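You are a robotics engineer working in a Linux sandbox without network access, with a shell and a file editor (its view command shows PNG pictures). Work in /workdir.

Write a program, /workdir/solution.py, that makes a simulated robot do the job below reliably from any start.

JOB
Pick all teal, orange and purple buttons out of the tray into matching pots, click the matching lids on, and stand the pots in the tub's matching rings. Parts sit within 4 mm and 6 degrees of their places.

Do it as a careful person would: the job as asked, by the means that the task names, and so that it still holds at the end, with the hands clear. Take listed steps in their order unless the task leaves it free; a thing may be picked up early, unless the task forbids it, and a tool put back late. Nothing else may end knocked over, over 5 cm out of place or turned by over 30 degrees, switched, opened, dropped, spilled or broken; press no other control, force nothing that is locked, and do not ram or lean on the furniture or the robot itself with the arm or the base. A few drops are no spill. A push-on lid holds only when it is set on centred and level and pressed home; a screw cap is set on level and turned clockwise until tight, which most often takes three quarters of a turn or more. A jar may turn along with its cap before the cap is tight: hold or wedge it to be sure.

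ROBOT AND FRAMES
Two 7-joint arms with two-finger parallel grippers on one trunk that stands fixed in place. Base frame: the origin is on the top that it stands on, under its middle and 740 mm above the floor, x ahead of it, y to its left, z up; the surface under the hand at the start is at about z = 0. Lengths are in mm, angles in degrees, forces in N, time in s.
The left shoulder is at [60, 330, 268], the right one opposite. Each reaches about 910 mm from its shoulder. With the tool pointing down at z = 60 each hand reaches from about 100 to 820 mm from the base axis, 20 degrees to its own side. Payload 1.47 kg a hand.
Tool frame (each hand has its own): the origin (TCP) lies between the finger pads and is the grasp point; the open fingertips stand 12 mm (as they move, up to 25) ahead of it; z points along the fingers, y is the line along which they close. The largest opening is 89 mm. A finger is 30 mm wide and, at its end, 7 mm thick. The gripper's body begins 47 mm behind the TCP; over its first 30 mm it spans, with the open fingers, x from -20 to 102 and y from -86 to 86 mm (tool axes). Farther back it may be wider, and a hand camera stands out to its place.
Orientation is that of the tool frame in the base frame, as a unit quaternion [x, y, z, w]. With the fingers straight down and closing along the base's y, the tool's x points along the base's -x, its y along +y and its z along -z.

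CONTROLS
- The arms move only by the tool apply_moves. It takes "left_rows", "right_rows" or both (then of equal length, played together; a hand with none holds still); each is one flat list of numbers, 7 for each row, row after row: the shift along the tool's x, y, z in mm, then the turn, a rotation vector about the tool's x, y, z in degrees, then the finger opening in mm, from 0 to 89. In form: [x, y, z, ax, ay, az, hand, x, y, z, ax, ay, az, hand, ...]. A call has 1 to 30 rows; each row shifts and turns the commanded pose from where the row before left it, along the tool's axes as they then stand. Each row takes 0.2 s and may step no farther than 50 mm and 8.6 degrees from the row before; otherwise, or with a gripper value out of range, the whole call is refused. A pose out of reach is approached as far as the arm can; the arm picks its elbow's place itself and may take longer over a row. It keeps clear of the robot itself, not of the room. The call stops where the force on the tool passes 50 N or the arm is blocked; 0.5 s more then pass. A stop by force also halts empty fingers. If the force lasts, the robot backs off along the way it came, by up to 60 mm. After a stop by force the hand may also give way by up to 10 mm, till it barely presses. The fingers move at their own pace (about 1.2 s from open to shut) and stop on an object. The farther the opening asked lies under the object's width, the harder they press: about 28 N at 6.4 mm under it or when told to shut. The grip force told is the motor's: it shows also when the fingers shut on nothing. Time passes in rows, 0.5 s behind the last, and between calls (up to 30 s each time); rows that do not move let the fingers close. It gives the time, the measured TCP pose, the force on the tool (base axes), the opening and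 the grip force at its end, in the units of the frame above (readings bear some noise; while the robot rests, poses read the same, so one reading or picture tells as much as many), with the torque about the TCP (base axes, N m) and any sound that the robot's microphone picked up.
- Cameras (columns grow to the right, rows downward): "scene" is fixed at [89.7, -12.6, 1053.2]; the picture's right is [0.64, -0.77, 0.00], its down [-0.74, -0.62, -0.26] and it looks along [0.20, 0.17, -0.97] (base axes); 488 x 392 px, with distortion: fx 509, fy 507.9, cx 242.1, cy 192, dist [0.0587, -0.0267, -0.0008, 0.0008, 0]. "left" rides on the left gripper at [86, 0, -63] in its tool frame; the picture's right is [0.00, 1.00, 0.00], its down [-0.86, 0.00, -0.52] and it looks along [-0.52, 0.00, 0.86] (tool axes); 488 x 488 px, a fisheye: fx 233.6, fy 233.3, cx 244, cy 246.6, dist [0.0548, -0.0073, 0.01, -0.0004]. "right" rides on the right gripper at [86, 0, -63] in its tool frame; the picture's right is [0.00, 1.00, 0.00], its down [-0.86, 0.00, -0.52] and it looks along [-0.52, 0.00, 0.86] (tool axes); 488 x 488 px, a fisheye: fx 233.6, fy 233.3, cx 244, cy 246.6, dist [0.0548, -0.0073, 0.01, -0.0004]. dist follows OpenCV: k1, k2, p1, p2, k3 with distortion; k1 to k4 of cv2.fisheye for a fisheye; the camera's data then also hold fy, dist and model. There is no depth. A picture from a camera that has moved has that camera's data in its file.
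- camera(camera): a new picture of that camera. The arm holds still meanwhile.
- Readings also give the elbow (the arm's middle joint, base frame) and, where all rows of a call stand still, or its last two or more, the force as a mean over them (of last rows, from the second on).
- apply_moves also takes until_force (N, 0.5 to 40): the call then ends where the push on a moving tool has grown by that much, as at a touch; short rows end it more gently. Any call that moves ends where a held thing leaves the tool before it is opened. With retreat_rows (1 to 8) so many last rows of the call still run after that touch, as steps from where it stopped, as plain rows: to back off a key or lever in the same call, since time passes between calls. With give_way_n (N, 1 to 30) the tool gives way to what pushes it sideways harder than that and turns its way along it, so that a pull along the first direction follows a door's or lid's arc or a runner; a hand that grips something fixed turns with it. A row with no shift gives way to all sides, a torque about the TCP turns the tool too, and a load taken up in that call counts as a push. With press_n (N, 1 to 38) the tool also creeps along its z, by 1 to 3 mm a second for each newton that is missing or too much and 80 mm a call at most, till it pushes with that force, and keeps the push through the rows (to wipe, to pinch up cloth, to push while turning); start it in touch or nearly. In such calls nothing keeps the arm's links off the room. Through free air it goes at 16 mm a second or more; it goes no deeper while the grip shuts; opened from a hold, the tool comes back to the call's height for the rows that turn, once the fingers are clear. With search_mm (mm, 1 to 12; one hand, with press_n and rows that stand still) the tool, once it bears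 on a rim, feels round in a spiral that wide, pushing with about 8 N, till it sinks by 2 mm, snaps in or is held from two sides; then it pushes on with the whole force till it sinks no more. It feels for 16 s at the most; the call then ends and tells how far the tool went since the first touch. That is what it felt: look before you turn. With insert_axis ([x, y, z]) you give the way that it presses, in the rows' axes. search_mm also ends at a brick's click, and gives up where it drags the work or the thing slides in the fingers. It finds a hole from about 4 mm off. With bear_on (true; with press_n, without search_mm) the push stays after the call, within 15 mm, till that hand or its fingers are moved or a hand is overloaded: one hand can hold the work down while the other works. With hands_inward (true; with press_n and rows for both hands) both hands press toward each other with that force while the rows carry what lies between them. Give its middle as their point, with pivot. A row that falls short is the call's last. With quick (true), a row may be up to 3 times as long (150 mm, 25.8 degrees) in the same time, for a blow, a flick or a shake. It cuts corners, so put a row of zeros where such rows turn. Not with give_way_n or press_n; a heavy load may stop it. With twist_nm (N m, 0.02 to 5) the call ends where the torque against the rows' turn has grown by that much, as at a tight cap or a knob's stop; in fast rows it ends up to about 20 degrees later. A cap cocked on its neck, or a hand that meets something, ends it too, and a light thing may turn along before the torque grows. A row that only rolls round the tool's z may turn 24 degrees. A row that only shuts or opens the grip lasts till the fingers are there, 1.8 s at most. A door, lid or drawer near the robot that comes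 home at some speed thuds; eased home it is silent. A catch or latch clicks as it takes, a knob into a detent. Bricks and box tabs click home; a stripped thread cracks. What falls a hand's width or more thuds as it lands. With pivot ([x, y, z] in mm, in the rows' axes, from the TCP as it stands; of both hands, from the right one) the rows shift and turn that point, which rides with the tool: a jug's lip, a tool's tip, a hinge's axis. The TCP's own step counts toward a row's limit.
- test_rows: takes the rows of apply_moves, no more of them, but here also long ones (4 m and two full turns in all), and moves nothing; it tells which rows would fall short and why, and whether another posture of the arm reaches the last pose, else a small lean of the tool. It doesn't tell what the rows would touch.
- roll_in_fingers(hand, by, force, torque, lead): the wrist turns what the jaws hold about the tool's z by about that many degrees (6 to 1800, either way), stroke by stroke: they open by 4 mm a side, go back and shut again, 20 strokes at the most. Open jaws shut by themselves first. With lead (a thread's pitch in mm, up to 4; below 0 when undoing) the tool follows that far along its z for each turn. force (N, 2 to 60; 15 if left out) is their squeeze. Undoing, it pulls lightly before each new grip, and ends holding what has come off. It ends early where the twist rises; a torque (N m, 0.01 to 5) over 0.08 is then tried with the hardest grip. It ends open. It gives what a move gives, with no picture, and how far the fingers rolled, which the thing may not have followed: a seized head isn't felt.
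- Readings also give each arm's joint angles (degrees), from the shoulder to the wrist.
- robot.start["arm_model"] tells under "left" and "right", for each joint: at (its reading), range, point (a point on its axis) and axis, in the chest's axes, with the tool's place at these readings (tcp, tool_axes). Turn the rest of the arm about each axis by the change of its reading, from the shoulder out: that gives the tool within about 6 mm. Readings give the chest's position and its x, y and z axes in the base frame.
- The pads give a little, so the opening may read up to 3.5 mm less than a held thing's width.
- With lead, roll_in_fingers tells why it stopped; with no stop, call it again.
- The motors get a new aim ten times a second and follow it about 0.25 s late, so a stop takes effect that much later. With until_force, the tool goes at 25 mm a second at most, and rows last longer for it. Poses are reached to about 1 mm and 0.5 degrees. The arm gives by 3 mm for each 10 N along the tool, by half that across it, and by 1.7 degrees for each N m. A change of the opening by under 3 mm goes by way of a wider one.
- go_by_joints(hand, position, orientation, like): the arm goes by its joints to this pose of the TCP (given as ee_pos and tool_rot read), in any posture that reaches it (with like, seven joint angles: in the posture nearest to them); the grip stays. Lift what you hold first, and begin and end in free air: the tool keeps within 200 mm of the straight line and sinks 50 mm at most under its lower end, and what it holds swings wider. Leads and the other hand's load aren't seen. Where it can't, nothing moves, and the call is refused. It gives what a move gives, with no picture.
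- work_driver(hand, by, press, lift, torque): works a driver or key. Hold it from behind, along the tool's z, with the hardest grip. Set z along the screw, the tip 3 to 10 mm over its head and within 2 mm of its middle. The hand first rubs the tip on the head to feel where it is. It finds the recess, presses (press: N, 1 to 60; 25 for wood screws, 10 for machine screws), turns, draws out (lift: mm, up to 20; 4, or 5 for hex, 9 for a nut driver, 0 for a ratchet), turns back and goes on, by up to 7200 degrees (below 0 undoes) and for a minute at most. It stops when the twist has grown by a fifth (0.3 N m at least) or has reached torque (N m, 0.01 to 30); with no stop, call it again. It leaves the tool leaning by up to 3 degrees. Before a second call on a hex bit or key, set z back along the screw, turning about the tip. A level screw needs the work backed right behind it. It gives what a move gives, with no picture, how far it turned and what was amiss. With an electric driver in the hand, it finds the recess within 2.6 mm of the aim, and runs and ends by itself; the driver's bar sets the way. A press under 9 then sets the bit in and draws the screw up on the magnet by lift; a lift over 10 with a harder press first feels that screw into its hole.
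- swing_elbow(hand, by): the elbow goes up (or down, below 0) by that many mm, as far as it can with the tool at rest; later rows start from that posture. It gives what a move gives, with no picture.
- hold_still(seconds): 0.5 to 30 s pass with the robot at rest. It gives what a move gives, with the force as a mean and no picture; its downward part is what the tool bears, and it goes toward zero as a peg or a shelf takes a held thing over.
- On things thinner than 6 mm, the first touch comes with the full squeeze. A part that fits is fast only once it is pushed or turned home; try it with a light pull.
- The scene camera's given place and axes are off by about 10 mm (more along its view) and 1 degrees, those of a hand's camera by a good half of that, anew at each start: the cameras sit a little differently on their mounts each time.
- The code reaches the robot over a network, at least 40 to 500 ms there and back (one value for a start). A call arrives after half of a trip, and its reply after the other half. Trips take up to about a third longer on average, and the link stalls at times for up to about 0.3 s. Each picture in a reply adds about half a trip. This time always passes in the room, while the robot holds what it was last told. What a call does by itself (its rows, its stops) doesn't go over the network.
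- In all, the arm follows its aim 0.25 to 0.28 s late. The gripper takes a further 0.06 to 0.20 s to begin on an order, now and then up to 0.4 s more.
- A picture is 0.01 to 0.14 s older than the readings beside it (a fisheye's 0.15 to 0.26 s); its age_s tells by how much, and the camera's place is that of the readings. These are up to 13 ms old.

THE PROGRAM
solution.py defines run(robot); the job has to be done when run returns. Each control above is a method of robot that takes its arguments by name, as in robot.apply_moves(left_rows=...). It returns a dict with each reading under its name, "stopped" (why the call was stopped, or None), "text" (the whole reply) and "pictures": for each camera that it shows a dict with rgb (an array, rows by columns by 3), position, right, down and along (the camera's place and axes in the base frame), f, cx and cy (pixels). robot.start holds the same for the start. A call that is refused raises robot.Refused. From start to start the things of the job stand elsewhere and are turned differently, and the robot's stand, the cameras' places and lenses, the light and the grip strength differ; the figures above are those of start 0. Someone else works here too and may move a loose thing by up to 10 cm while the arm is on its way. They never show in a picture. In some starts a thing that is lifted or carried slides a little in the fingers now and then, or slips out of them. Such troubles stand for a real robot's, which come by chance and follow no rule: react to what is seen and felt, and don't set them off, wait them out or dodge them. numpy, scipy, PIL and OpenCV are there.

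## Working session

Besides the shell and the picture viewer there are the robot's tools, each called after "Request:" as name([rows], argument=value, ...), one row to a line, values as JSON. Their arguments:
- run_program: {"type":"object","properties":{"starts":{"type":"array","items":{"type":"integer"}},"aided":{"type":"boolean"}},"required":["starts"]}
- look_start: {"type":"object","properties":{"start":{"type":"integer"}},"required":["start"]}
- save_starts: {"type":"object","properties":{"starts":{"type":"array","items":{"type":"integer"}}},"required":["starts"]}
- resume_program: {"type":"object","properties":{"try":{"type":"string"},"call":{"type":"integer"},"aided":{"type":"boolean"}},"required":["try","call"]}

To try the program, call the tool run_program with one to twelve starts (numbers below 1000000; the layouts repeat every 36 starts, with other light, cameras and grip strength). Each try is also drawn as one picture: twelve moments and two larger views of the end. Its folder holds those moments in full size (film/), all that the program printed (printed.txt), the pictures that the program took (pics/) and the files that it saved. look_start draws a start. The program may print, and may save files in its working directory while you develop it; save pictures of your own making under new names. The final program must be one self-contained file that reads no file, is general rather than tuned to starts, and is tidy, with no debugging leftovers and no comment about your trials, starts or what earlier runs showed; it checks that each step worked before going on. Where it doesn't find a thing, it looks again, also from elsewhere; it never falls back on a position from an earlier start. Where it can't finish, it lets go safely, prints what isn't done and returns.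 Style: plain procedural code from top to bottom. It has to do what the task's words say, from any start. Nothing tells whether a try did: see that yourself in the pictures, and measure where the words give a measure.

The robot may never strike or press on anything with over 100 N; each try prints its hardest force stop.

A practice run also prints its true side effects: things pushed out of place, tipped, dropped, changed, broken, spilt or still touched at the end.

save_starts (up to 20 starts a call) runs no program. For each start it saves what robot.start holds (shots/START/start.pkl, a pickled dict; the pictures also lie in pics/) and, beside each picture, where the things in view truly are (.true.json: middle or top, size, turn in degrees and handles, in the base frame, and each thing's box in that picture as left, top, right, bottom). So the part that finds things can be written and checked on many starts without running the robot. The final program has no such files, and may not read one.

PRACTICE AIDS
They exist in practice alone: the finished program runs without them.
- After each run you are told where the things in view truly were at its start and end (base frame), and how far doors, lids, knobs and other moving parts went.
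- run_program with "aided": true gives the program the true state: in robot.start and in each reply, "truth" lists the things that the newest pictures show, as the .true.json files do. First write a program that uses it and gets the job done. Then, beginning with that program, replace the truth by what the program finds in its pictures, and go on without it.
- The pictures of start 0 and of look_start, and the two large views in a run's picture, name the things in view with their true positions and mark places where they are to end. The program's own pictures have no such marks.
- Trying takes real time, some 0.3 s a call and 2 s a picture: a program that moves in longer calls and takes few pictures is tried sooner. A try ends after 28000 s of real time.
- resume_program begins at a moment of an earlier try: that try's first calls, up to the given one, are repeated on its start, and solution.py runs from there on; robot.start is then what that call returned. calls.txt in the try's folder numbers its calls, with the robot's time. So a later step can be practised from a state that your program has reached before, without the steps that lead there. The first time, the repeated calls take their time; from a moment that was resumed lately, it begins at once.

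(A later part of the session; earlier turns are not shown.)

Request:
run_program(starts=[138,141,142,143,108,110,119,115,118,132,135,140], aided=false)

```text
start 138: the program ran to its end; ended at 595 s after 419 calls; force stops 0; side effects: none; picture: runs/028_start138/film.png
truly, at the start (base frame, mm): order tub middle [445.0, 120.0, 12.0], turned -90.0 degrees; teal button pot middle [378.0, 350.0, 21.0], turned -87.0 degrees; teal coat button middle [142.0, 120.0, 7.0], turned -52.0 degrees; teal coat button middle [227.0, -41.0, 7.0], turned -43.0 degrees; teal coat button middle [223.0, 137.0, 11.0], turned 105.0 degrees; teal coat button middle [291.0, 188.0, 11.0], turned -168.0 degrees; orange button pot middle [465.0, 299.0, 21.0], turned -169.0 degrees; orange coat button middle [250.0, -183.0, 7.0], turned 161.0 degrees; orange coat button middle [359.0, 279.0, 7.0], turned 124.0 degrees; orange coat button middle [356.0, 15.0, 11.0], turned 49.0 degrees; orange coat button middle [471.0, -46.0, 7.0], turned -128.0 degrees; purple button pot middle [287.0, 292.0, 21.0], turned -89.0 degrees; purple coat button middle [232.0, 30.0, 11.0], turned 77.0 degrees; purple coat button middle [157.0, 267.0, 7.0], turned -137.0 degrees; purple coat button middle [240.0, 81.0, 11.0], turned -25.0 degrees; teal snap lid middle [497.0, -159.0, 5.0], turned 0.0 degrees
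truly, at the end (base frame, mm): order tub middle [444.0, 120.0, 12.0], turned -90.0 degrees; teal button pot middle [444.0, 195.0, 24.0], turned -110.0 degrees; orange button pot middle [444.0, 120.0, 24.0], turned 166.0 degrees; purple button pot middle [444.0, 46.0, 24.0], turned -116.0 degrees; teal snap lid middle [444.0, 195.0, 43.0], turned 28.0 degrees; orange snap lid middle [444.0, 120.0, 43.0], turned -67.0 degrees; purple snap lid middle [444.0, 46.0, 43.0], turned 119.0 degrees; medium teal button middle [261.0, 474.0, 14.0], turned 90.0 degrees; small teal button middle [261.0, 416.0, 14.0], turned 90.0 degrees; large black button middle [317.0, 474.0, 14.0], turned 90.0 degrees; large orange button middle [317.0, 416.0, 14.0], turned 90.0 degrees; button block middle [345.0, 445.0, 6.0], turned -90.0 degrees; small black button middle [373.0, 474.0, 14.0], turned 90.0 degrees; small orange button middle [373.0, 416.0, 14.0], turned 90.0 degrees; small pink button middle [429.0, 474.0, 14.0], turned 90.0 degrees; empty shade card middle [335.0, 650.0, 7.0], turned -90.0 degrees
Done.

start 141: the program ran to its end; ended at 679 s after 506 calls; force stops 0; side effects: none; picture: runs/028_start141/film.png
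truly, at the start (base frame, mm): order tub middle [453.0, 81.0, 12.0], turned -88.0 degrees; teal button pot middle [350.0, 282.0, 21.0], turned -93.0 degrees; teal coat button middle [182.0, 208.0, 7.0], turned -162.0 degrees; teal coat button middle [553.0, -220.0, 7.0], turned 10.0 degrees; teal coat button middle [274.0, -102.0, 7.0], turned 63.0 degrees; teal coat button middle [284.0, 112.0, 11.0], turned -176.0 degrees; orange button pot middle [453.0, 290.0, 21.0], turned -127.0 degrees; orange coat button middle [403.0, -161.0, 7.0], turned 80.0 degrees; orange coat button middle [179.0, -92.0, 7.0], turned -23.0 degrees; orange coat button middle [159.0, 114.0, 7.0], turned 101.0 degrees; orange coat button middle [357.0, 220.0, 7.0], turned -179.0 degrees; purple button pot middle [266.0, 287.0, 21.0], turned -107.0 degrees; purple coat button middle [209.0, -139.0, 7.0], turned 45.0 degrees; purple coat button middle [272.0, -26.0, 11.0], turned -146.0 degrees; purple coat button middle [171.0, 3.0, 7.0], turned -54.0 degrees; teal snap lid middle [390.0, -285.0, 5.0], turned -20.0 degrees
truly, at the end (base frame, mm): order tub middle [453.0, 81.0, 12.0], turned -88.0 degrees; teal button pot middle [449.0, 154.0, 24.0], turned -109.0 degrees; orange button pot middle [452.0, 82.0, 24.0], turned -153.0 degrees; purple button pot middle [456.0, 6.0, 24.0], turned -94.0 degrees; teal snap lid middle [449.0, 154.0, 43.0], turned 156.0 degrees; orange snap lid middle [452.0, 82.0, 43.0], turned 54.0 degrees; purple snap lid middle [456.0, 6.0, 43.0], turned 139.0 degrees; medium teal button middle [261.0, 424.0, 14.0], turned 90.0 degrees; large black button middle [317.0, 424.0, 14.0], turned 90.0 degrees; small teal button middle [261.0, 366.0, 14.0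], turned 90.0 degrees; large orange button middle [317.0, 366.0, 14.0], turned 90.0 degrees; small black button middle [373.0, 424.0, 14.0], turned 90.0 degrees; button block middle [345.0, 395.0, 6.0], turned -90.0 degrees; small orange button middle [373.0, 366.0, 14.0], turned 90.0 degrees; empty shade card middle [335.0, 600.0, 7.0], turned -90.0 degrees; small pink button middle [429.0, 424.0, 14.0], turned 90.0 degrees
Looking again: the fingers missed the orange button
Done.

start 142: the program ran to its end; ended at 548 s after 437 calls; force stops 0; side effects: none; picture: runs/028_start142/film.png
truly, at the start (base frame, mm): order tub middle [441.0, 135.0, 12.0], turned -88.0 degrees; teal button pot middle [363.0, 316.0, 21.0], turned -75.0 degrees; teal coat button middle [173.0, 362.0, 7.0], turned 87.0 degrees; teal coat button middle [346.0, 125.0, 11.0], turned -71.0 degrees; teal coat button middle [223.0, 40.0, 11.0], turned 75.0 degrees; teal coat button middle [279.0, 365.0, 7.0], turned -6.0 degrees; orange button pot middle [458.0, 324.0, 21.0], turned 37.0 degrees; orange coat button middle [415.0, -21.0, 7.0], turned -166.0 degrees; orange coat button middle [181.0, 139.0, 7.0], turned 151.0 degrees; orange coat button middle [100.0, 108.0, 7.0], turned 20.0 degrees; orange coat button middle [375.0, -36.0, 7.0], turned 80.0 degrees; purple button pot middle [283.0, 300.0, 21.0], turned -87.0 degrees; purple coat button middle [342.0, -101.0, 7.0], turned -63.0 degrees; purple coat button middle [227.0, 126.0, 11.0], turned 140.0 degrees; purple coat button middle [149.0, 25.0, 7.0], turned 117.0 degrees; teal snap lid middle [261.0, -67.0, 5.0], turned 96.0 degrees
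truly, at the end (base frame, mm): order tub middle [441.0, 134.0, 12.0], turned -88.0 degrees; teal button pot middle [438.0, 207.0, 24.0], turned -90.0 degrees; orange button pot middle [441.0, 133.0, 24.0], turned 12.0 degrees; purple button pot middle [444.0, 60.0, 24.0], turned -115.0 degrees; teal snap lid middle [438.0, 207.0, 43.0], turned -178.0 degrees; orange snap lid middle [441.0, 133.0, 43.0], turned -141.0 degrees; purple snap lid middle [444.0, 60.0, 43.0], turned 38.0 degrees; medium teal button middle [261.0, 474.0, 14.0], turned 90.0 degrees; small teal button middle [261.0, 416.0, 14.0], turned 90.0 degrees; large black button middle [317.0, 474.0, 14.0], turned 90.0 degrees; large orange button middle [317.0, 416.0, 14.0], turned 90.0 degrees; button block middle [345.0, 445.0, 6.0], turned -90.0 degrees; small black button middle [373.0, 474.0, 14.0], turned 90.0 degrees; small orange button middle [373.0, 416.0, 14.0], turned 90.0 degrees; small pink button middle [429.0, 474.0, 14.0], turned 90.0 degrees; empty shade card middle [335.0, 650.0, 7.0], turned -90.0 degrees
Done.

start 143: the program ran to its end; ended at 128 s after 151 calls; force stops 0; side effects: none; picture: runs/028_start143/film.png
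truly, at the start (base frame, mm): order tub middle [440.0, 126.0, 12.0], turned -92.0 degrees; teal button pot middle [356.0, 316.0, 21.0], turned -99.0 degrees; teal coat button middle [342.0, 204.0, 11.0], turned 167.0 degrees; teal coat button middle [311.0, -189.0, 7.0], turned 137.0 degrees; teal coat button middle [255.0, 255.0, 7.0], turned 133.0 degrees; teal coat button middle [356.0, -149.0, 7.0], turned -88.0 degrees; orange button pot middle [449.0, 328.0, 21.0], turned 40.0 degrees; orange coat button middle [180.0, 111.0, 7.0], turned 173.0 degrees; orange coat button middle [390.0, -102.0, 7.0], turned -148.0 degrees; orange coat button middle [132.0, 238.0, 7.0], turned 157.0 degrees; orange coat button middle [178.0, 280.0, 7.0], turned 108.0 degrees; purple button pot middle [279.0, 329.0, 21.0], turned -178.0 degrees; purple coat button middle [221.0, 315.0, 7.0], turned -87.0 degrees; purple coat button middle [251.0, 98.0, 11.0], turned -77.0 degrees; purple coat button middle [168.0, 52.0, 7.0], turned -55.0 degrees; teal snap lid middle [274.0, -66.0, 5.0], turned 87.0 degrees
truly, at the end (base frame, mm): order tub middle [440.0, 126.0, 12.0], turned -92.0 degrees; teal button pot middle [356.0, 316.0, 21.0], turned -99.0 degrees; teal coat button middle [342.0, 204.0, 11.0], turned 167.0 degrees; teal coat button middle [311.0, -189.0, 7.0], turned 137.0 degrees; teal coat button middle [255.0, 255.0, 7.0], turned 133.0 degrees; teal coat button middle [356.0, -149.0, 7.0], turned -88.0 degrees; orange button pot middle [449.0, 328.0, 21.0], turned 40.0 degrees; orange coat button middle [180.0, 111.0, 7.0], turned 173.0 degrees; orange coat button middle [390.0, -102.0, 7.0], turned -148.0 degrees; orange coat button middle [132.0, 238.0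, 7.0], turned 157.0 degrees; orange coat button middle [178.0, 280.0, 7.0], turned 108.0 degrees; purple button pot middle [279.0, 329.0, 21.0], turned -178.0 degrees; purple coat button middle [221.0, 315.0, 7.0], turned -87.0 degrees; purple coat button middle [251.0, 98.0, 11.0], turned -77.0 degrees; purple coat button middle [168.0, 52.0, 7.0], turned -55.0 degrees; teal snap lid middle [274.0, -66.0, 5.0], turned 87.0 degrees
Giving up: a pot, a lid or the tub is not to be seen
Not done: not all teal buttons were seen to go into their pot; not all orange buttons were seen to go into their pot; not all purple buttons were seen to go into their pot; the teal lid is not on; the orange lid is not on; the purple lid is not on; the teal pot is not in its ring; the orange pot is not in its ring; the purple pot is not in its ring

start 108: the program ran to its end; ended at 736 s after 434 calls; force stops 0; side effects: none; picture: runs/028_start108/film.png
truly, at the start (base frame, mm): order tub middle [453.0, 138.0, 12.0], turned -94.0 degrees; teal button pot middle [362.0, 322.0, 21.0], turned 1.0 degrees; teal coat button middle [527.0, 433.0, 7.0], turned 89.0 degrees; teal coat button middle [284.0, -91.0, 7.0], turned 112.0 degrees; teal coat button middle [182.0, 132.0, 7.0], turned -171.0 degrees; teal coat button middle [121.0, 108.0, 7.0], turned 119.0 degrees; orange button pot middle [461.0, 324.0, 21.0], turned -89.0 degrees; orange coat button middle [287.0, 213.0, 11.0], turned 65.0 degrees; orange coat button middle [292.0, 277.0, 7.0], turned 124.0 degrees; orange coat button middle [353.0, 263.0, 7.0], turned -101.0 degrees; orange coat button middle [131.0, 48.0, 7.0], turned -24.0 degrees; purple button pot middle [245.0, 345.0,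 21.0], turned -68.0 degrees; purple coat button middle [150.0, 176.0, 7.0], turned 168.0 degrees; purple coat button middle [175.0, 272.0, 7.0], turned -152.0 degrees; purple coat button middle [161.0, -53.0, 7.0], turned 8.0 degrees; teal snap lid middle [405.0, -165.0, 5.0], turned 141.0 degrees
truly, at the end (base frame, mm): order tub middle [453.0, 137.0, 12.0], turned -94.0 degrees; teal button pot middle [459.0, 210.0, 24.0], turned -14.0 degrees; orange button pot middle [453.0, 137.0, 24.0], turned -114.0 degrees; purple button pot middle [447.0, 63.0, 24.0], turned 143.0 degrees; teal snap lid middle [459.0, 210.0, 43.0], turned -130.0 degrees; orange snap lid middle [453.0, 137.0, 43.0], turned -172.0 degrees; purple snap lid middle [447.0, 63.0, 43.0], turned -72.0 degrees; medium teal button middle [261.0, 474.0, 14.0], turned 90.0 degrees; small teal button middle [261.0, 416.0, 14.0], turned 90.0 degrees; large black button middle [317.0, 474.0, 14.0], turned 90.0 degrees; large orange button middle [317.0, 416.0, 14.0], turned 90.0 degrees; button block middle [345.0, 445.0, 6.0], turned -90.0 degrees; small black button middle [373.0, 474.0, 14.0], turned 90.0 degrees; small orange button middle [373.0, 416.0, 14.0], turned 90.0 degrees; small pink button middle [429.0, 474.0, 14.0], turned 90.0 degrees; empty shade card middle [335.0, 650.0, 7.0], turned -90.0 degrees
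Done.

start 110: the program ran to its end; ended at 621 s after 441 calls; force stops 0; side effects: none; picture: runs/028_start110/film.png
truly, at the start (base frame, mm): order tub middle [455.0, -96.0, 12.0], turned -92.0 degrees; teal button pot middle [354.0, 93.0, 21.0], turned 5.0 degrees; teal coat button middle [160.0, -91.0, 7.0], turned -80.0 degrees; teal coat button middle [420.0, -371.0, 7.0], turned 150.0 degrees; teal coat button middle [164.0, -3.0, 7.0], turned -111.0 degrees; teal coat button middle [373.0, -297.0, 7.0], turned -94.0 degrees; orange button pot middle [458.0, 139.0, 21.0], turned -16.0 degrees; orange coat button middle [278.0, 58.0, 7.0], turned -132.0 degrees; orange coat button middle [307.0, -302.0, 7.0], turned 174.0 degrees; orange coat button middle [344.0, -256.0, 7.0], turned -122.0 degrees; orange coat button middle [285.0, -257.0, 7.0], turned -71.0 degrees; purple button pot middle [263.0, 137.0, 21.0], turned 84.0 degrees; purple coat button middle [132.0, 82.0, 7.0], turned -30.0 degrees; purple coat button middle [229.0, -71.0, 11.0], turned 17.0 degrees; purple coat button middle [201.0, 135.0, 7.0], turned 63.0 degrees; teal snap lid middle [202.0, -342.0, 5.0], turned -87.0 degrees
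truly, at the end (base frame, mm): order tub middle [454.0, -96.0, 12.0], turned -92.0 degrees; teal button pot middle [456.0, -23.0, 24.0], turned 2.0 degrees; orange button pot middle [453.0, -96.0, 24.0], turned -38.0 degrees; purple button pot middle [451.0, -170.0, 24.0], turned 76.0 degrees; teal snap lid middle [456.0, -23.0, 43.0], turned 0.0 degrees; orange snap lid middle [453.0, -96.0, 43.0], turned 25.0 degrees; purple snap lid middle [451.0, -170.0, 43.0], turned -76.0 degrees; empty shade card middle [335.0, 450.0, 7.0], turned -90.0 degrees; button block middle [345.0, 655.0, 6.0], turned -90.0 degrees; medium teal button middle [261.0, 274.0, 14.0], turned 90.0 degrees; large black button middle [317.0, 274.0, 14.0], turned 90.0 degrees; small black button middle [373.0, 274.0, 14.0], turned 90.0 degrees; button block middle [345.0, 245.0, 6.0], turned -90.0 degrees; finished sample card middle [540.0, 450.0, 91.0], turned -90.0 degrees; small teal button middle [261.0, 216.0, 14.0], turned 90.0 degrees; large orange button middle [317.0, 216.0, 14.0], turned 90.0 degrees
Done.

start 119: the program ran to its end; ended at 924 s after 774 calls; force stops 0; side effects: none; picture: runs/028_start119/film.png
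truly, at the start (base frame, mm): order tub middle [453.0, 5.0, 12.0], turned -88.0 degrees; teal button pot middle [388.0, 207.0, 21.0], turned -87.0 degrees; teal coat button middle [351.0, 21.0, 11.0], turned 116.0 degrees; teal coat button middle [509.0, -292.0, 7.0], turned 162.0 degrees; teal coat button middle [504.0, 286.0, 7.0], turned -68.0 degrees; teal coat button middle [172.0, 31.0, 7.0], turned 169.0 degrees; orange button pot middle [470.0, 201.0, 21.0], turned 84.0 degrees; orange coat button middle [146.0, -96.0, 7.0], turned -24.0 degrees; orange coat button middle [116.0, 198.0, 7.0], turned -38.0 degrees; orange coat button middle [201.0, -147.0, 7.0], turned -3.0 degrees; orange coat button middle [160.0, 143.0, 7.0], turned 80.0 degrees; purple button pot middle [273.0, 210.0, 21.0], turned -83.0 degrees; purple coat button middle [200.0, 130.0, 7.0], turned 131.0 degrees; purple coat button middle [162.0, -205.0, 7.0], turned -10.0 degrees; purple coat button middle [224.0, -68.0, 11.0], turned 55.0 degrees; teal snap lid middle [271.0, -172.0, 5.0], turned 58.0 degrees
truly, at the end (base frame, mm): order tub middle [452.0, 2.0, 12.0], turned -91.0 degrees; teal button pot middle [453.0, 77.0, 24.0], turned -101.0 degrees; orange button pot middle [451.0, 2.0, 24.0], turned 62.0 degrees; purple button pot middle [451.0, -72.0, 24.0], turned -100.0 degrees; teal snap lid middle [453.0, 77.0, 43.0], turned 140.0 degrees; orange snap lid middle [451.0, 2.0, 43.0], turned 111.0 degrees; purple snap lid middle [451.0, -72.0, 43.0], turned 38.0 degrees; medium teal button middle [261.0, 374.0, 14.0], turned 90.0 degrees; empty shade card middle [335.0, 550.0, 7.0], turned -90.0 degrees; large black button middle [317.0, 374.0, 14.0], turned 90.0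 degrees; small teal button middle [261.0, 316.0, 14.0], turned 90.0 degrees; small black button middle [373.0, 374.0, 14.0], turned 90.0 degrees; button block middle [345.0, 345.0, 6.0], turned -90.0 degrees; large orange button middle [317.0, 316.0, 14.0], turned 90.0 degrees; small orange button middle [373.0, 316.0, 14.0], turned 90.0 degrees; small pink button middle [429.0, 374.0, 14.0], turned 90.0 degrees
Looking again: the fingers missed the orange button
Looking again: the fingers met something on their way to the purple button
Looking again: the fingers met something on their way to the purple button
Looking again: the fingers met something on their way to the purple button
Not done: one purple button lies loose

start 115: the program ran to its end; ended at 155 s after 154 calls; force stops 0; side effects: none; picture: runs/028_start115/film.png
truly, at the start (base frame, mm): order tub middle [457.0, 36.0, 12.0], turned -91.0 degrees; teal button pot middle [370.0, 210.0, 21.0], turned -90.0 degrees; teal coat button middle [273.0, 213.0, 7.0], turned 120.0 degrees; teal coat button middle [136.0, 197.0, 7.0], turned 136.0 degrees; teal coat button middle [167.0, -85.0, 7.0], turned 112.0 degrees; teal coat button middle [345.0, 123.0, 11.0], turned 12.0 degrees; orange button pot middle [461.0, 211.0, 21.0], turned -93.0 degrees; orange coat button middle [249.0, 253.0, 7.0], turned 105.0 degrees; orange coat button middle [347.0, -5.0, 11.0], turned -178.0 degrees; orange coat button middle [172.0, 18.0, 7.0], turned -4.0 degrees; orange coat button middle [487.0, 303.0, 7.0], turned -23.0 degrees; purple button pot middle [555.0, 313.0, 21.0], turned 86.0 degrees; purple coat button middle [119.0, -51.0, 7.0], turned -145.0 degrees; purple coat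 button middle [302.0, 166.0, 7.0], turned 46.0 degrees; purple coat button middle [187.0, 195.0, 7.0], turned -120.0 degrees; teal snap lid middle [225.0, -176.0, 5.0], turned 100.0 degrees
truly, at the end (base frame, mm): order tub middle [457.0, 36.0, 12.0], turned -91.0 degrees; teal button pot middle [370.0, 210.0, 21.0], turned -90.0 degrees; teal coat button middle [273.0, 213.0, 7.0], turned 120.0 degrees; teal coat button middle [136.0, 197.0, 7.0], turned 136.0 degrees; teal coat button middle [167.0, -85.0, 7.0], turned 112.0 degrees; teal coat button middle [345.0, 123.0, 11.0], turned 12.0 degrees; orange button pot middle [461.0, 211.0, 21.0], turned -93.0 degrees; orange coat button middle [249.0, 253.0, 7.0], turned 105.0 degrees; orange coat button middle [347.0, -5.0, 11.0], turned -178.0 degrees; orange coat button middle [172.0, 18.0, 7.0], turned -4.0 degrees; orange coat button middle [487.0, 303.0, 7.0], turned -23.0 degrees; purple button pot middle [555.0, 313.0, 21.0], turned 86.0 degrees; purple coat button middle [119.0, -51.0, 7.0], turned -145.0 degrees; purple coat button middle [302.0, 166.0, 7.0], turned 46.0 degrees; purple coat button middle [187.0, 195.0, 7.0], turned -120.0 degrees; teal snap lid middle [225.0, -176.0, 5.0], turned 100.0 degrees
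Giving up: a pot, a lid or the tub is not to be seen
Not done: one teal button lies loose; one purple button lies loose; one orange button lies loose; one teal button lies loose; one purple button lies loose; one orange button lies loose; one teal button lies loose; one purple button lies loose; one orange button lies loose; one teal button lies loose; one orange button lies loose; not all teal buttons were seen to go into their pot; not all orange buttons were seen to go into their pot; not all purple buttons were seen to go into their pot; the teal lid is not on; the orange lid is not on; the purple lid is not on; the teal pot is not in its ring; the orange pot is not in its ring; the purple pot is not in its ring

start 118: the program ran to its end; ended at 606 s after 443 calls; force stops 0; side effects: none; picture: runs/028_start118/film.png
truly, at the start (base frame, mm): order tub middle [450.0, 138.0, 12.0], turned -84.0 degrees; teal button pot middle [370.0, 314.0, 21.0], turned -103.0 degrees; teal coat button middle [185.0, 346.0, 7.0], turned 82.0 degrees; teal coat button middle [155.0, 267.0, 7.0], turned -103.0 degrees; teal coat button middle [260.0, -84.0, 7.0], turned 4.0 degrees; teal coat button middle [159.0, -21.0, 7.0], turned 159.0 degrees; orange button pot middle [456.0, 343.0, 21.0], turned -58.0 degrees; orange coat button middle [112.0, 170.0, 7.0], turned -19.0 degrees; orange coat button middle [268.0, -121.0, 7.0], turned 3.0 degrees; orange coat button middle [209.0, 271.0, 7.0], turned 138.0 degrees; orange coat button middle [164.0, 155.0, 7.0], turned -162.0 degrees; purple button pot middle [274.0, 292.0, 21.0], turned -101.0 degrees; purple coat button middle [475.0, -152.0, 7.0], turned 3.0 degrees; purple coat button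 middle [224.0, 164.0, 11.0], turned -152.0 degrees; purple coat button middle [347.0, 205.0, 11.0], turned -80.0 degrees; teal snap lid middle [348.0, -201.0, 5.0], turned 169.0 degrees
truly, at the end (base frame, mm): order tub middle [450.0, 138.0, 12.0], turned -84.0 degrees; teal button pot middle [443.0, 213.0, 24.0], turned -118.0 degrees; orange button pot middle [450.0, 139.0, 24.0], turned -86.0 degrees; purple button pot middle [457.0, 65.0, 24.0], turned -146.0 degrees; teal snap lid middle [443.0, 213.0, 43.0], turned -68.0 degrees; orange snap lid middle [450.0, 139.0, 43.0], turned 98.0 degrees; purple snap lid middle [457.0, 65.0, 43.0], turned 92.0 degrees; medium teal button middle [261.0, 474.0, 14.0], turned 90.0 degrees; large black button middle [317.0, 474.0, 14.0], turned 90.0 degrees; small teal button middle [261.0, 416.0, 14.0], turned 90.0 degrees; large orange button middle [317.0, 416.0, 14.0], turned 90.0 degrees; button block middle [345.0, 445.0, 6.0], turned -90.0 degrees; small black button middle [373.0, 474.0, 14.0], turned 90.0 degrees; small orange button middle [373.0, 416.0, 14.0], turned 90.0 degrees; small pink button middle [429.0, 474.0, 14.0], turned 90.0 degrees; empty shade card middle [335.0, 650.0, 7.0], turned -90.0 degrees
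Done.

start 132: the program ran to its end; ended at 780 s after 634 calls; force stops 0; side effects: none; picture: runs/028_start132/film.png
truly, at the start (base frame, mm): order tub middle [395.0, 220.0, 12.0], turned -90.0 degrees; teal button pot middle [317.0, 396.0, 21.0], turned 145.0 degrees; teal coat button middle [378.0, 65.0, 7.0], turned 155.0 degrees; teal coat button middle [175.0, 139.0, 11.0], turned -40.0 degrees; teal coat button middle [113.0, 179.0, 7.0], turned 78.0 degrees; teal coat button middle [245.0, 269.0, 11.0], turned 73.0 degrees; orange button pot middle [407.0, 453.0, 21.0], turned 91.0 degrees; orange coat button middle [307.0, 29.0, 7.0], turned -140.0 degrees; orange coat button middle [248.0, 388.0, 7.0], turned -124.0 degrees; orange coat button middle [102.0, 68.0, 7.0], turned -27.0 degrees; orange coat button middle [219.0, 435.0, 7.0], turned 144.0 degrees; purple button pot middle [140.0, 423.0, 21.0], turned -102.0 degrees; purple coat button middle [146.0, -22.0, 7.0], turned 127.0 degrees; purple coat button middle [438.0, 63.0, 7.0], turned -16.0 degrees; purple coat button middle [51.0, 215.0, 7.0], turned 43.0 degrees; teal snap lid middle [221.0, 40.0, 5.0], turned 94.0 degrees
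truly, at the end (base frame, mm): order tub middle [393.0, 221.0, 12.0], turned -90.0 degrees; teal button pot middle [392.0, 294.0, 24.0], turned 126.0 degrees; orange button pot middle [391.0, 221.0, 24.0], turned 54.0 degrees; purple button pot middle [392.0, 147.0, 24.0], turned -127.0 degrees; teal snap lid middle [392.0, 294.0, 43.0], turned 150.0 degrees; orange snap lid middle [391.0, 221.0, 43.0], turned -58.0 degrees; purple snap lid middle [392.0, 147.0, 43.0], turned -1.0 degrees; large orange button middle [267.0, 516.0, 14.0], turned 90.0 degrees; small teal button middle [211.0, 516.0, 14.0], turned 90.0 degrees; large black button middle [267.0, 574.0, 14.0], turned 90.0 degrees; small orange button middle [323.0, 516.0, 14.0], turned 90.0 degrees; medium teal button middle [211.0, 574.0, 14.0], turned 90.0 degrees; button block middle [295.0, 545.0, 6.0], turned -90.0 degrees; small black button middle [323.0, 574.0, 14.0], turned 90.0 degrees; small pink button middle [379.0, 574.0, 14.0], turned 90.0 degrees; pink coat button middle [198.0, 307.0, 11.0], turned 90.0 degrees
Looking again: the purple pot is not where it was
Looking again: the fingers missed the teal button
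Looking again: there is no free way for the hand with the purple button
Done.

start 135: the program ran to its end; ended at 622 s after 441 calls; force stops 0; side effects: none; picture: runs/028_start135/film.png
truly, at the start (base frame, mm): order tub middle [441.0, 162.0, 12.0], turned -90.0 degrees; teal button pot middle [371.0, 382.0, 21.0], turned -80.0 degrees; teal coat button middle [100.0, 108.0, 7.0], turned -77.0 degrees; teal coat button middle [287.0, 215.0, 11.0], turned -174.0 degrees; teal coat button middle [228.0, 308.0, 7.0], turned -58.0 degrees; teal coat button middle [160.0, 276.0, 7.0], turned 58.0 degrees; orange button pot middle [467.0, 377.0, 21.0], turned -103.0 degrees; orange coat button middle [164.0, 153.0, 7.0], turned 124.0 degrees; orange coat button middle [414.0, 312.0, 7.0], turned -83.0 degrees; orange coat button middle [105.0, 152.0, 7.0], turned 129.0 degrees; orange coat button middle [294.0, 72.0, 11.0], turned 117.0 degrees; purple button pot middle [220.0, 364.0, 21.0], turned 102.0 degrees; purple coat button middle [163.0, 226.0, 7.0], turned 90.0 degrees; purple coat button middle [286.0, 407.0, 7.0], turned 96.0 degrees; purple coat button middle [349.0, 308.0, 7.0], turned -109.0 degrees; teal snap lid middle [193.0, -23.0, 5.0], turned 68.0 degrees
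truly, at the end (base frame, mm): order tub middle [441.0, 162.0, 12.0], turned -90.0 degrees; teal button pot middle [441.0, 235.0, 24.0], turned -104.0 degrees; orange button pot middle [441.0, 162.0, 24.0], turned -105.0 degrees; purple button pot middle [439.0, 87.0, 24.0], turned 77.0 degrees; teal snap lid middle [441.0, 235.0, 43.0], turned 143.0 degrees; orange snap lid middle [441.0, 162.0, 43.0], turned -178.0 degrees; purple snap lid middle [439.0, 87.0, 43.0], turned 12.0 degrees; small teal button middle [261.0, 466.0, 14.0], turned 90.0 degrees; medium teal button middle [261.0, 524.0, 14.0], turned 90.0 degrees; large orange button middle [317.0, 466.0, 14.0], turned 90.0 degrees; large black button middle [317.0, 524.0, 14.0], turned 90.0 degrees; button block middle [345.0, 495.0, 6.0], turned -90.0 degrees; small orange button middle [373.0, 466.0, 14.0], turned 90.0 degrees; small black button middle [373.0, 524.0, 14.0], turned 90.0 degrees; small pink button middle [429.0, 524.0, 14.0], turned 90.0 degrees; empty shade card middle [335.0, 700.0, 7.0], turned -90.0 degrees
Done.

start 140: the program ran to its end; ended at 1880 s after 1341 calls; force stops 0; side effects: none; picture: runs/028_start140/film.png
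truly, at the start (base frame, mm): order tub middle [453.0, 1.0, 12.0], turned -88.0 degrees; teal button pot middle [588.0, 291.0, 21.0], turned 145.0 degrees; teal coat button middle [229.0, 14.0, 11.0], turned -16.0 degrees; teal coat button middle [328.0, -284.0, 7.0], turned -79.0 degrees; teal coat button middle [255.0, 162.0, 7.0], turned -112.0 degrees; teal coat button middle [387.0, -162.0, 7.0], turned 24.0 degrees; orange button pot middle [337.0, 234.0, 21.0], turned 98.0 degrees; orange coat button middle [115.0, 82.0, 7.0], turned -126.0 degrees; orange coat button middle [217.0, 203.0, 7.0], turned -147.0 degrees; orange coat button middle [347.0, -71.0, 11.0], turned -40.0 degrees; orange coat button middle [354.0, -212.0, 7.0], turned 16.0 degrees; purple button pot middle [106.0, 151.0, 21.0], turned 174.0 degrees; purple coat button middle [253.0, 251.0, 7.0], turned 146.0 degrees; purple coat button middle [175.0, -137.0, 7.0], turned -14.0 degrees; purple coat button middle [271.0, -184.0, 7.0], turned -107.0 degrees; teal snap lid middle [407.0, -328.0, 5.0], turned -159.0 degrees
truly, at the end (base frame, mm): order tub middle [453.0, 1.0, 12.0], turned -88.0 degrees; teal button pot middle [588.0, 290.0, 21.0], turned 145.0 degrees; teal coat button middle [572.0, 293.0, 10.0], turned 156.0 degrees; teal coat button middle [585.0, 306.0, 13.0], turned -33.0 degrees; teal coat button middle [602.0, 298.0, 10.0], turned 96.0 degrees; teal coat button middle [596.0, 280.0, 10.0], turned 28.0 degrees; orange button pot middle [336.0, 234.0, 21.0], turned 97.0 degrees; orange coat button middle [344.0, 237.0, 10.0], turned -148.0 degrees; purple button pot middle [154.0, 120.0, 21.0], turned -97.0 degrees; purple coat button middle [166.0, 125.0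, 10.0], turned 9.0 degrees; teal snap lid middle [417.0, 248.0, 5.0], turned -26.0 degrees; orange snap lid middle [336.0, 234.0, 40.0], turned -109.0 degrees; purple snap lid middle [154.0, 120.0, 40.0], turned -51.0 degrees; small orange button middle [373.0, 316.0, 14.0], turned 90.0 degrees; large orange button middle [317.0, 316.0, 14.0], turned 90.0 degrees; small pink button middle [429.0, 374.0, 14.0], turned 90.0 degrees
Looking again: the fingers missed the purple button
Looking again: the fingers met something on their way to the purple button
Looking again: the teal lid sits askew in the fingers
Looking again: the teal lid sits askew in the fingers
Looking again: the teal lid sits askew in the fingers
Looking again: the teal lid sits askew in the fingers
Looking again: the teal lid sits askew in the fingers
Looking again: the teal lid sits askew in the fingers
Looking again: the teal lid sits askew in the fingers
Looking again: the teal lid sits askew in the fingers
Looking again: the teal lid sits askew in the fingers
Looking again: the teal lid sits askew in the fingers
Looking again: the teal lid sits askew in the fingers
Giving up: the teal lid sits askew in the fingers
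Not done: the teal lid is not on; the teal pot is not in its ring; the orange pot is not in its ring; the purple pot is not in its ring
```

View /workdir/runs/028_start143/film.png

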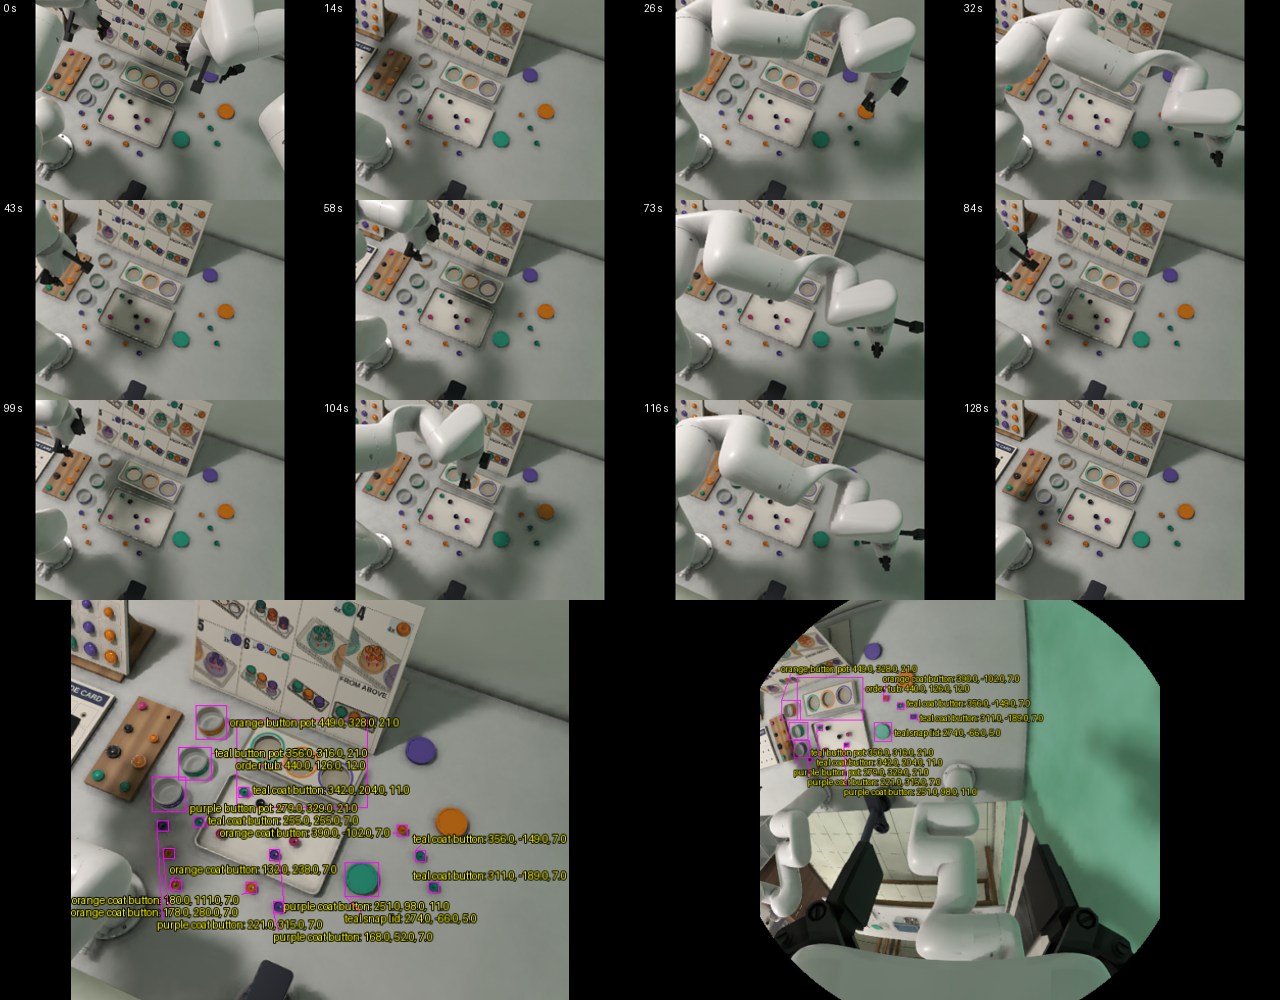

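```bash
cd /workdir && ls runs/028_start143 runs/028_start143/pics | head -70; cat offline.py; cat src/z_dev.py; cat f.sh; ls tmp | head -100
```

```text
runs/028_start143:
calls.txt
film
film.png
pics
printed.txt
solution.py

runs/028_start143/pics:
000_left.json
000_left.png
000_right.json
000_right.png
000_scene.json
000_scene.png
011_left.json
011_left.png
014_left.json
014_left.png
017_left.json
017_left.png
021_left.json
021_left.png
024_left.json
024_left.png
027_left.json
027_left.png
031_left.json
031_left.png
034_left.json
034_left.png
038_left.json
038_left.png
042_left.json
042_left.png
046_left.json
046_left.png
049_left.json
049_left.png
052_left.json
052_left.png
056_left.json
056_left.png
059_left.json
059_left.png
064_left.json
064_left.png
067_left.json
067_left.png
070_left.json
070_left.png
074_left.json
074_left.png
077_left.json
077_left.png
080_left.json
080_left.png
084_left.json
084_left.png
088_left.json
088_left.png
093_left.json
093_left.png
096_left.json
096_left.png
099_left.json
099_left.png
103_left.json
103_left.png
106_left.json
import sys,time,pickle,glob; sys.path.insert(0,'/workdir')
from data import *; from truth import things
def log(*a): print('   ',*a)
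for f in('a_head','b_see'): exec(compile(open(f'/workdir/src/{f}.py').read(),f,'exec'))
def reset():
    world.clear(); world.update(mount={},things=[],fixed=[solid(BASE['left'],400,50),solid(BASE['left'],10,64),solid(BASE['right'],400,50),solid(BASE['right'],10,64),solid((0,0),1000,52)])
def offview(p,opening=89):
    A=np.array([p['right'],p['down'],p['along']]).T; c,s=0.8548,0.519
    R=A@np.array([[0,-c,-s],[1,0,0],[0,-s,c]]).T; t=p['position']-R@[86,0,-63]
    return make_view(p,p['hand'],[t+q@R.T for q in finger_parts(opening)])
import sys, time as _time
_log = open("log.txt", "w", buffering=1)
_truth = {}
_print = print
def print(*a):
    _print(*a); _print("PRINT", *a, file=_log)
def log(*a):
    _print("%.0f" % state.get("time_s", 0), *a, file=_log)
def trace(hand, n, options):
    ex = [l for l in state["text"].split("\n") if not l.startswith(("left_", "right_", "chest", "time_s")) and "joints allow" not in l]
    log("   .", hand[0], n, options or "", current(hand).round(1).tolist(), "w", state[hand + "_gripper_width"], "Fz", state[hand + "_force"][2], [int(a) for a in state[hand + "_joint angles"]], state["stopped"] or "", ex or "")
_NAME = {"button": " coat button", "lid": " snap lid", "pot": " button pot", "closed": " snap lid"}
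def remember_truth(reply):
    world["npic"] = world.get("npic", 0) + 1
    for name in {t["name"] for t in reply.get("truth", [])}:
        new = [t for t in reply["truth"] if t["name"] == name]
        old = [t for t in _truth.get(name, []) if "coat" in name and all(length(np.subtract(t["centre"], u["centre"])) > 8 for u in new)]
        _truth[name] = new + old
def _true(kind, colour, xy):
    if kind == "ring":
        c = [dict(t, centre=np.array(t["centre"]) + at_height(74 * k * unit(t["yaw"]), 0)) for t in _truth.get("order tub", []) for k in (-1, 0, 1)]
    else:
        c = _truth.get(colour + _NAME[kind], [])
    return min(c, key=lambda t: length(np.array(t["centre"][:2]) - xy)) if c else None
def log_thing(kind, colour, xy, score):
    t = _true(kind, colour, xy)
    log("   thing", colour, kind, xy.round(), "%.2f" % score, "" if t is None else "err %s" % (xy - t["centre"][:2]).round(1))
def log_located(kind, colour, xy, best, found, fit, share):
    t = _true(kind, colour, found); R = measured()[1][:2, :2]
    s = "shift %s" % ((found - xy) @ R).round(1)
    if t is not None:
        c = np.array(t["centre"][:2]); s += " ERR prior %s best %s found %s z %s tilt %s" % (((xy - c) @ R).round(1), ((best - c) @ R).round(1), ((found - c) @ R).round(1), t["centre"][2], t["tilt"])
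    log("  locate pic", world["npic"], colour, kind, "fit %.2f share %.2f" % (fit, share), s)
sed "s/  */ /g; s/{'until_force': \([0-9]\)}/uf\1/; s/, / /g; s/stopped in row \([0-9]*\) (left hand): the force on the tool changed.*/TOUCH\1/; s/\.0\b//g" | cut -c1-${1:-150}
a.png
a.py
b.png
c.png
c_018_start37.pkl
c_018_start43.pkl
c_018_start46.pkl
c_018_start47.pkl
c_018_start50.pkl
c_018_start60.pkl
c_018_start62.pkl
c_018_start63.pkl
c_018_start68.pkl
cache.py
d_015_start1.pkl
d_015_start11.pkl
d_015_start15.pkl
d_015_start18.pkl
d_015_start2.pkl
d_015_start24.pkl
d_015_start26.pkl
d_015_start32.pkl
d_015_start6.pkl
d_015_start7.pkl
d_016_start0.pkl
d_017_start16.pkl
d_017_start2.pkl
d_017_start26.pkl
d_017_start7.pkl
e28.py
fk.py
h.py
h2.py
log.txt
m.png
m0.png
m1.png
m2.png
m3.png
mounts.pkl
prep.py
s.py
s2.py
src_020
src_027
src_028
t1.py
t2.py
t3.py
t4.py
t5.py
t6.py
t7.py
x1.py
x2.py
x3.py
x4.py
```

```bash
cd /workdir && cat data.py; cat tmp/cache.py; cat tmp/t7.py | head -40; cat mont.py; cat crop.py; head -c 1500 runs/028_start143/calls.txt
```

```text
import glob,os,numpy as np
from cam import loadpic
RUNS={int(d.split('start')[1]):d for d in sorted(glob.glob('/workdir/runs/009_start*'))+['/workdir/runs/008_start18']}
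def views(d):
    V=[]
    for f in sorted(glob.glob(d+'/pics/*.png')):
        b=os.path.basename(f)
        if 'scene' in b or b.startswith('000'): continue
        p=loadpic(f[:-4]); p['hand']='left' if 'left' in b else 'right'; p['name']=b[:-4]; V.append(p)
    return V
NEW={int(d.split('start')[1]):d for d in sorted(glob.glob('/workdir/runs/015_start*'))}
def runviews(d,a,b):
    F=sorted(glob.glob(f'/workdir/runs/{d}/pics/*_left.png'),key=lambda f:int(f.split('/')[-1].split('_')[0])); V=[]
    for f in F[a:b+1]:
        p=loadpic(f[:-4]); p['hand']='left'; V.append(p)
    return V
exec(open('/workdir/offline.py').read())
import os,copy
def load(n):
    f=f'/workdir/tmp/c_{n}.pkl'
    if os.path.exists(f):
        V,w=pickle.load(open(f,'rb')); world.clear(); world.update(w); return V
    reset(); world['fixed'].append(solid((0,0),130,66))
    V=[offview(p) for p in runviews(n,1,15 if not n.startswith('015') else 12)]
    calibrate(V); w0=copy.deepcopy(world)
    pickle.dump((V,w0),open(f,'wb')); return V
NAMES=[os.path.basename(d) for d in sorted(glob.glob('/workdir/runs/01[567]_start*'))]
exec(open('/workdir/tmp/cache.py').read())
for f in('c_move','d_job'): exec(compile(open(f'/workdir/src/{f}.py').read(),f,'exec'))
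def log(*a): pass
R=[]
def log_thing(k,c,xy,s): R.append('%s%s%.2f'%(c[0],k[0],s))
for n,a in (('018_start46',1),('018_start46',126),('018_start62',1),('018_start50',1),('018_start47',1),('018_start63',1)):
    V=load(n); map_room(V); world.update(clicked=set(),filled=dict.fromkeys(ORDER,0))
    if a>1: V=[offview(p) for p in runviews(n,a,a+14)]
    R.clear(); take_stock(V); print(n,a,' '.join(R))
    o=''
    state.update(left_ee_pos=[300,200,200],left_tool_rot=[0,1,0,0])
    for t in world['things']:
        if t['colour'] in ORDER and t['kind']=='button':
            p=next(feasible(*grasps(t),t['kind'],70,obstacles(t)),None)
            if p is None: o+=' BLOCK %s by %s'%(t['xy'].round(),[b['kind'] for b in blockers(t)])
            elif world['last'][1]<5: o+=' %s->%s room %.1f;'%(t['xy'].round(),p.round(),world['last'][1])
    print('   ',o)
import sys,cv2,numpy as np
# mont.py out cols scale files...
out,cols,sc=sys.argv[1],int(sys.argv[2]),float(sys.argv[3])
ims=[]
for f in sys.argv[4:]:
    im=cv2.imread(f); im=cv2.resize(im,(int(488*sc),int(488*sc*im.shape[0]/im.shape[1])),interpolation=cv2.INTER_CUBIC if sc>1 else cv2.INTER_AREA)
    c=np.zeros((int(488*sc),int(488*sc),3),np.uint8); c[:im.shape[0]]=im[:c.shape[0]]
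    cv2.putText(c,f.split('/')[-1][:-4],(3,15),0,0.5,(0,255,255),1); ims.append(c)
while len(ims)%cols: ims.append(ims[0]*0)
cv2.imwrite(out,np.vstack([np.hstack(ims[i:i+cols]) for i in range(0,len(ims),cols)]))
import sys,glob,cv2,numpy as np
# crop.py run half cx cy cols idx...
F=sorted(glob.glob(f'/workdir/runs/{sys.argv[1]}/pics/*_left.png'),key=lambda f:int(f.split('/')[-1].split('_')[0])); h,cx,cy,cols=map(int,sys.argv[2:6]); ims=[]
for i in sys.argv[6:]:
    im=cv2.resize(cv2.imread(F[int(i)])[cy-h:cy+h,cx-h:cx+h],(400,400),interpolation=cv2.INTER_CUBIC); cv2.putText(im,i,(3,15),0,0.5,(0,0,255),1); ims.append(im)
while len(ims)%cols: ims.append(ims[0]*0)
cv2.imwrite('/workdir/tmp/m2.png',np.vstack([np.hstack(ims[i:i+cols]) for i in range(0,len(ims),cols)]))
1 1.4 s apply_moves
2 4.0 s go_by_joints
3 5.0 s apply_moves
4 7.3 s go_by_joints
5 9.3 s go_by_joints
6 11.6 s apply_moves
7 11.7 s test_rows
8 14.0 s apply_moves
9 14.1 s camera
10 14.4 s test_rows
11 15.8 s apply_moves
12 15.9 s camera
13 16.2 s test_rows
14 17.8 s apply_moves
15 17.9 s camera
16 18.1 s test_rows
17 19.8 s apply_moves
18 19.9 s camera
19 20.1 s test_rows
20 21.7 s apply_moves
21 21.8 s camera
22 22.1 s test_rows
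23 23.7 s apply_moves
24 23.8 s camera
25 24.1 s test_rows
26 25.7 s apply_moves
27 25.8 s camera
28 26.0 s test_rows
29 27.6 s apply_moves
30 27.7 s camera
31 28.0 s test_rows
32 32.4 s apply_moves
33 32.5 s camera
34 33.8 s swing_elbow
35 33.9 s test_rows
36 35.5 s apply_moves
37 35.6 s camera
38 35.9 s test_rows
39 37.5 s apply_moves
40 37.6 s camera
41 37.9 s test_rows
42 39.5 s apply_moves
43 39.6 s camera
44 39.9 s test_rows
45 41.5 s apply_moves
46 41.6 s camera
47 41.8 s test_rows
48 43.4 s apply_moves
49 43.5 s camera
50 43.8 s test_rows
51 45.4 s apply_moves
52 45.5 s camera
53 46.9 s swing_elbow
54 47.0 s test_rows
55 52.6 s apply_moves
56 52.7 s camera
57 53.0 s test_rows
58 54.4 s apply_moves
59 54.5 s camera
60 54.7 s test_rows
61 56.3 s apply_moves
62 56.4 s camera
63 56.7 s test_rows
64 58.3 s apply_moves
65 58.4 s camera
66 58.6 s test_rows
67 60.2 s apply_moves
68 60.4 s camera
69 60.6 s test_rows
70 62.2 s apply_moves
71 62.3 s camera
72 62.6 s test_rows
73 64.2 s apply_moves
74 64.3 s camera
75 65.6 s swing_elbow
76 65.7 s test_
```

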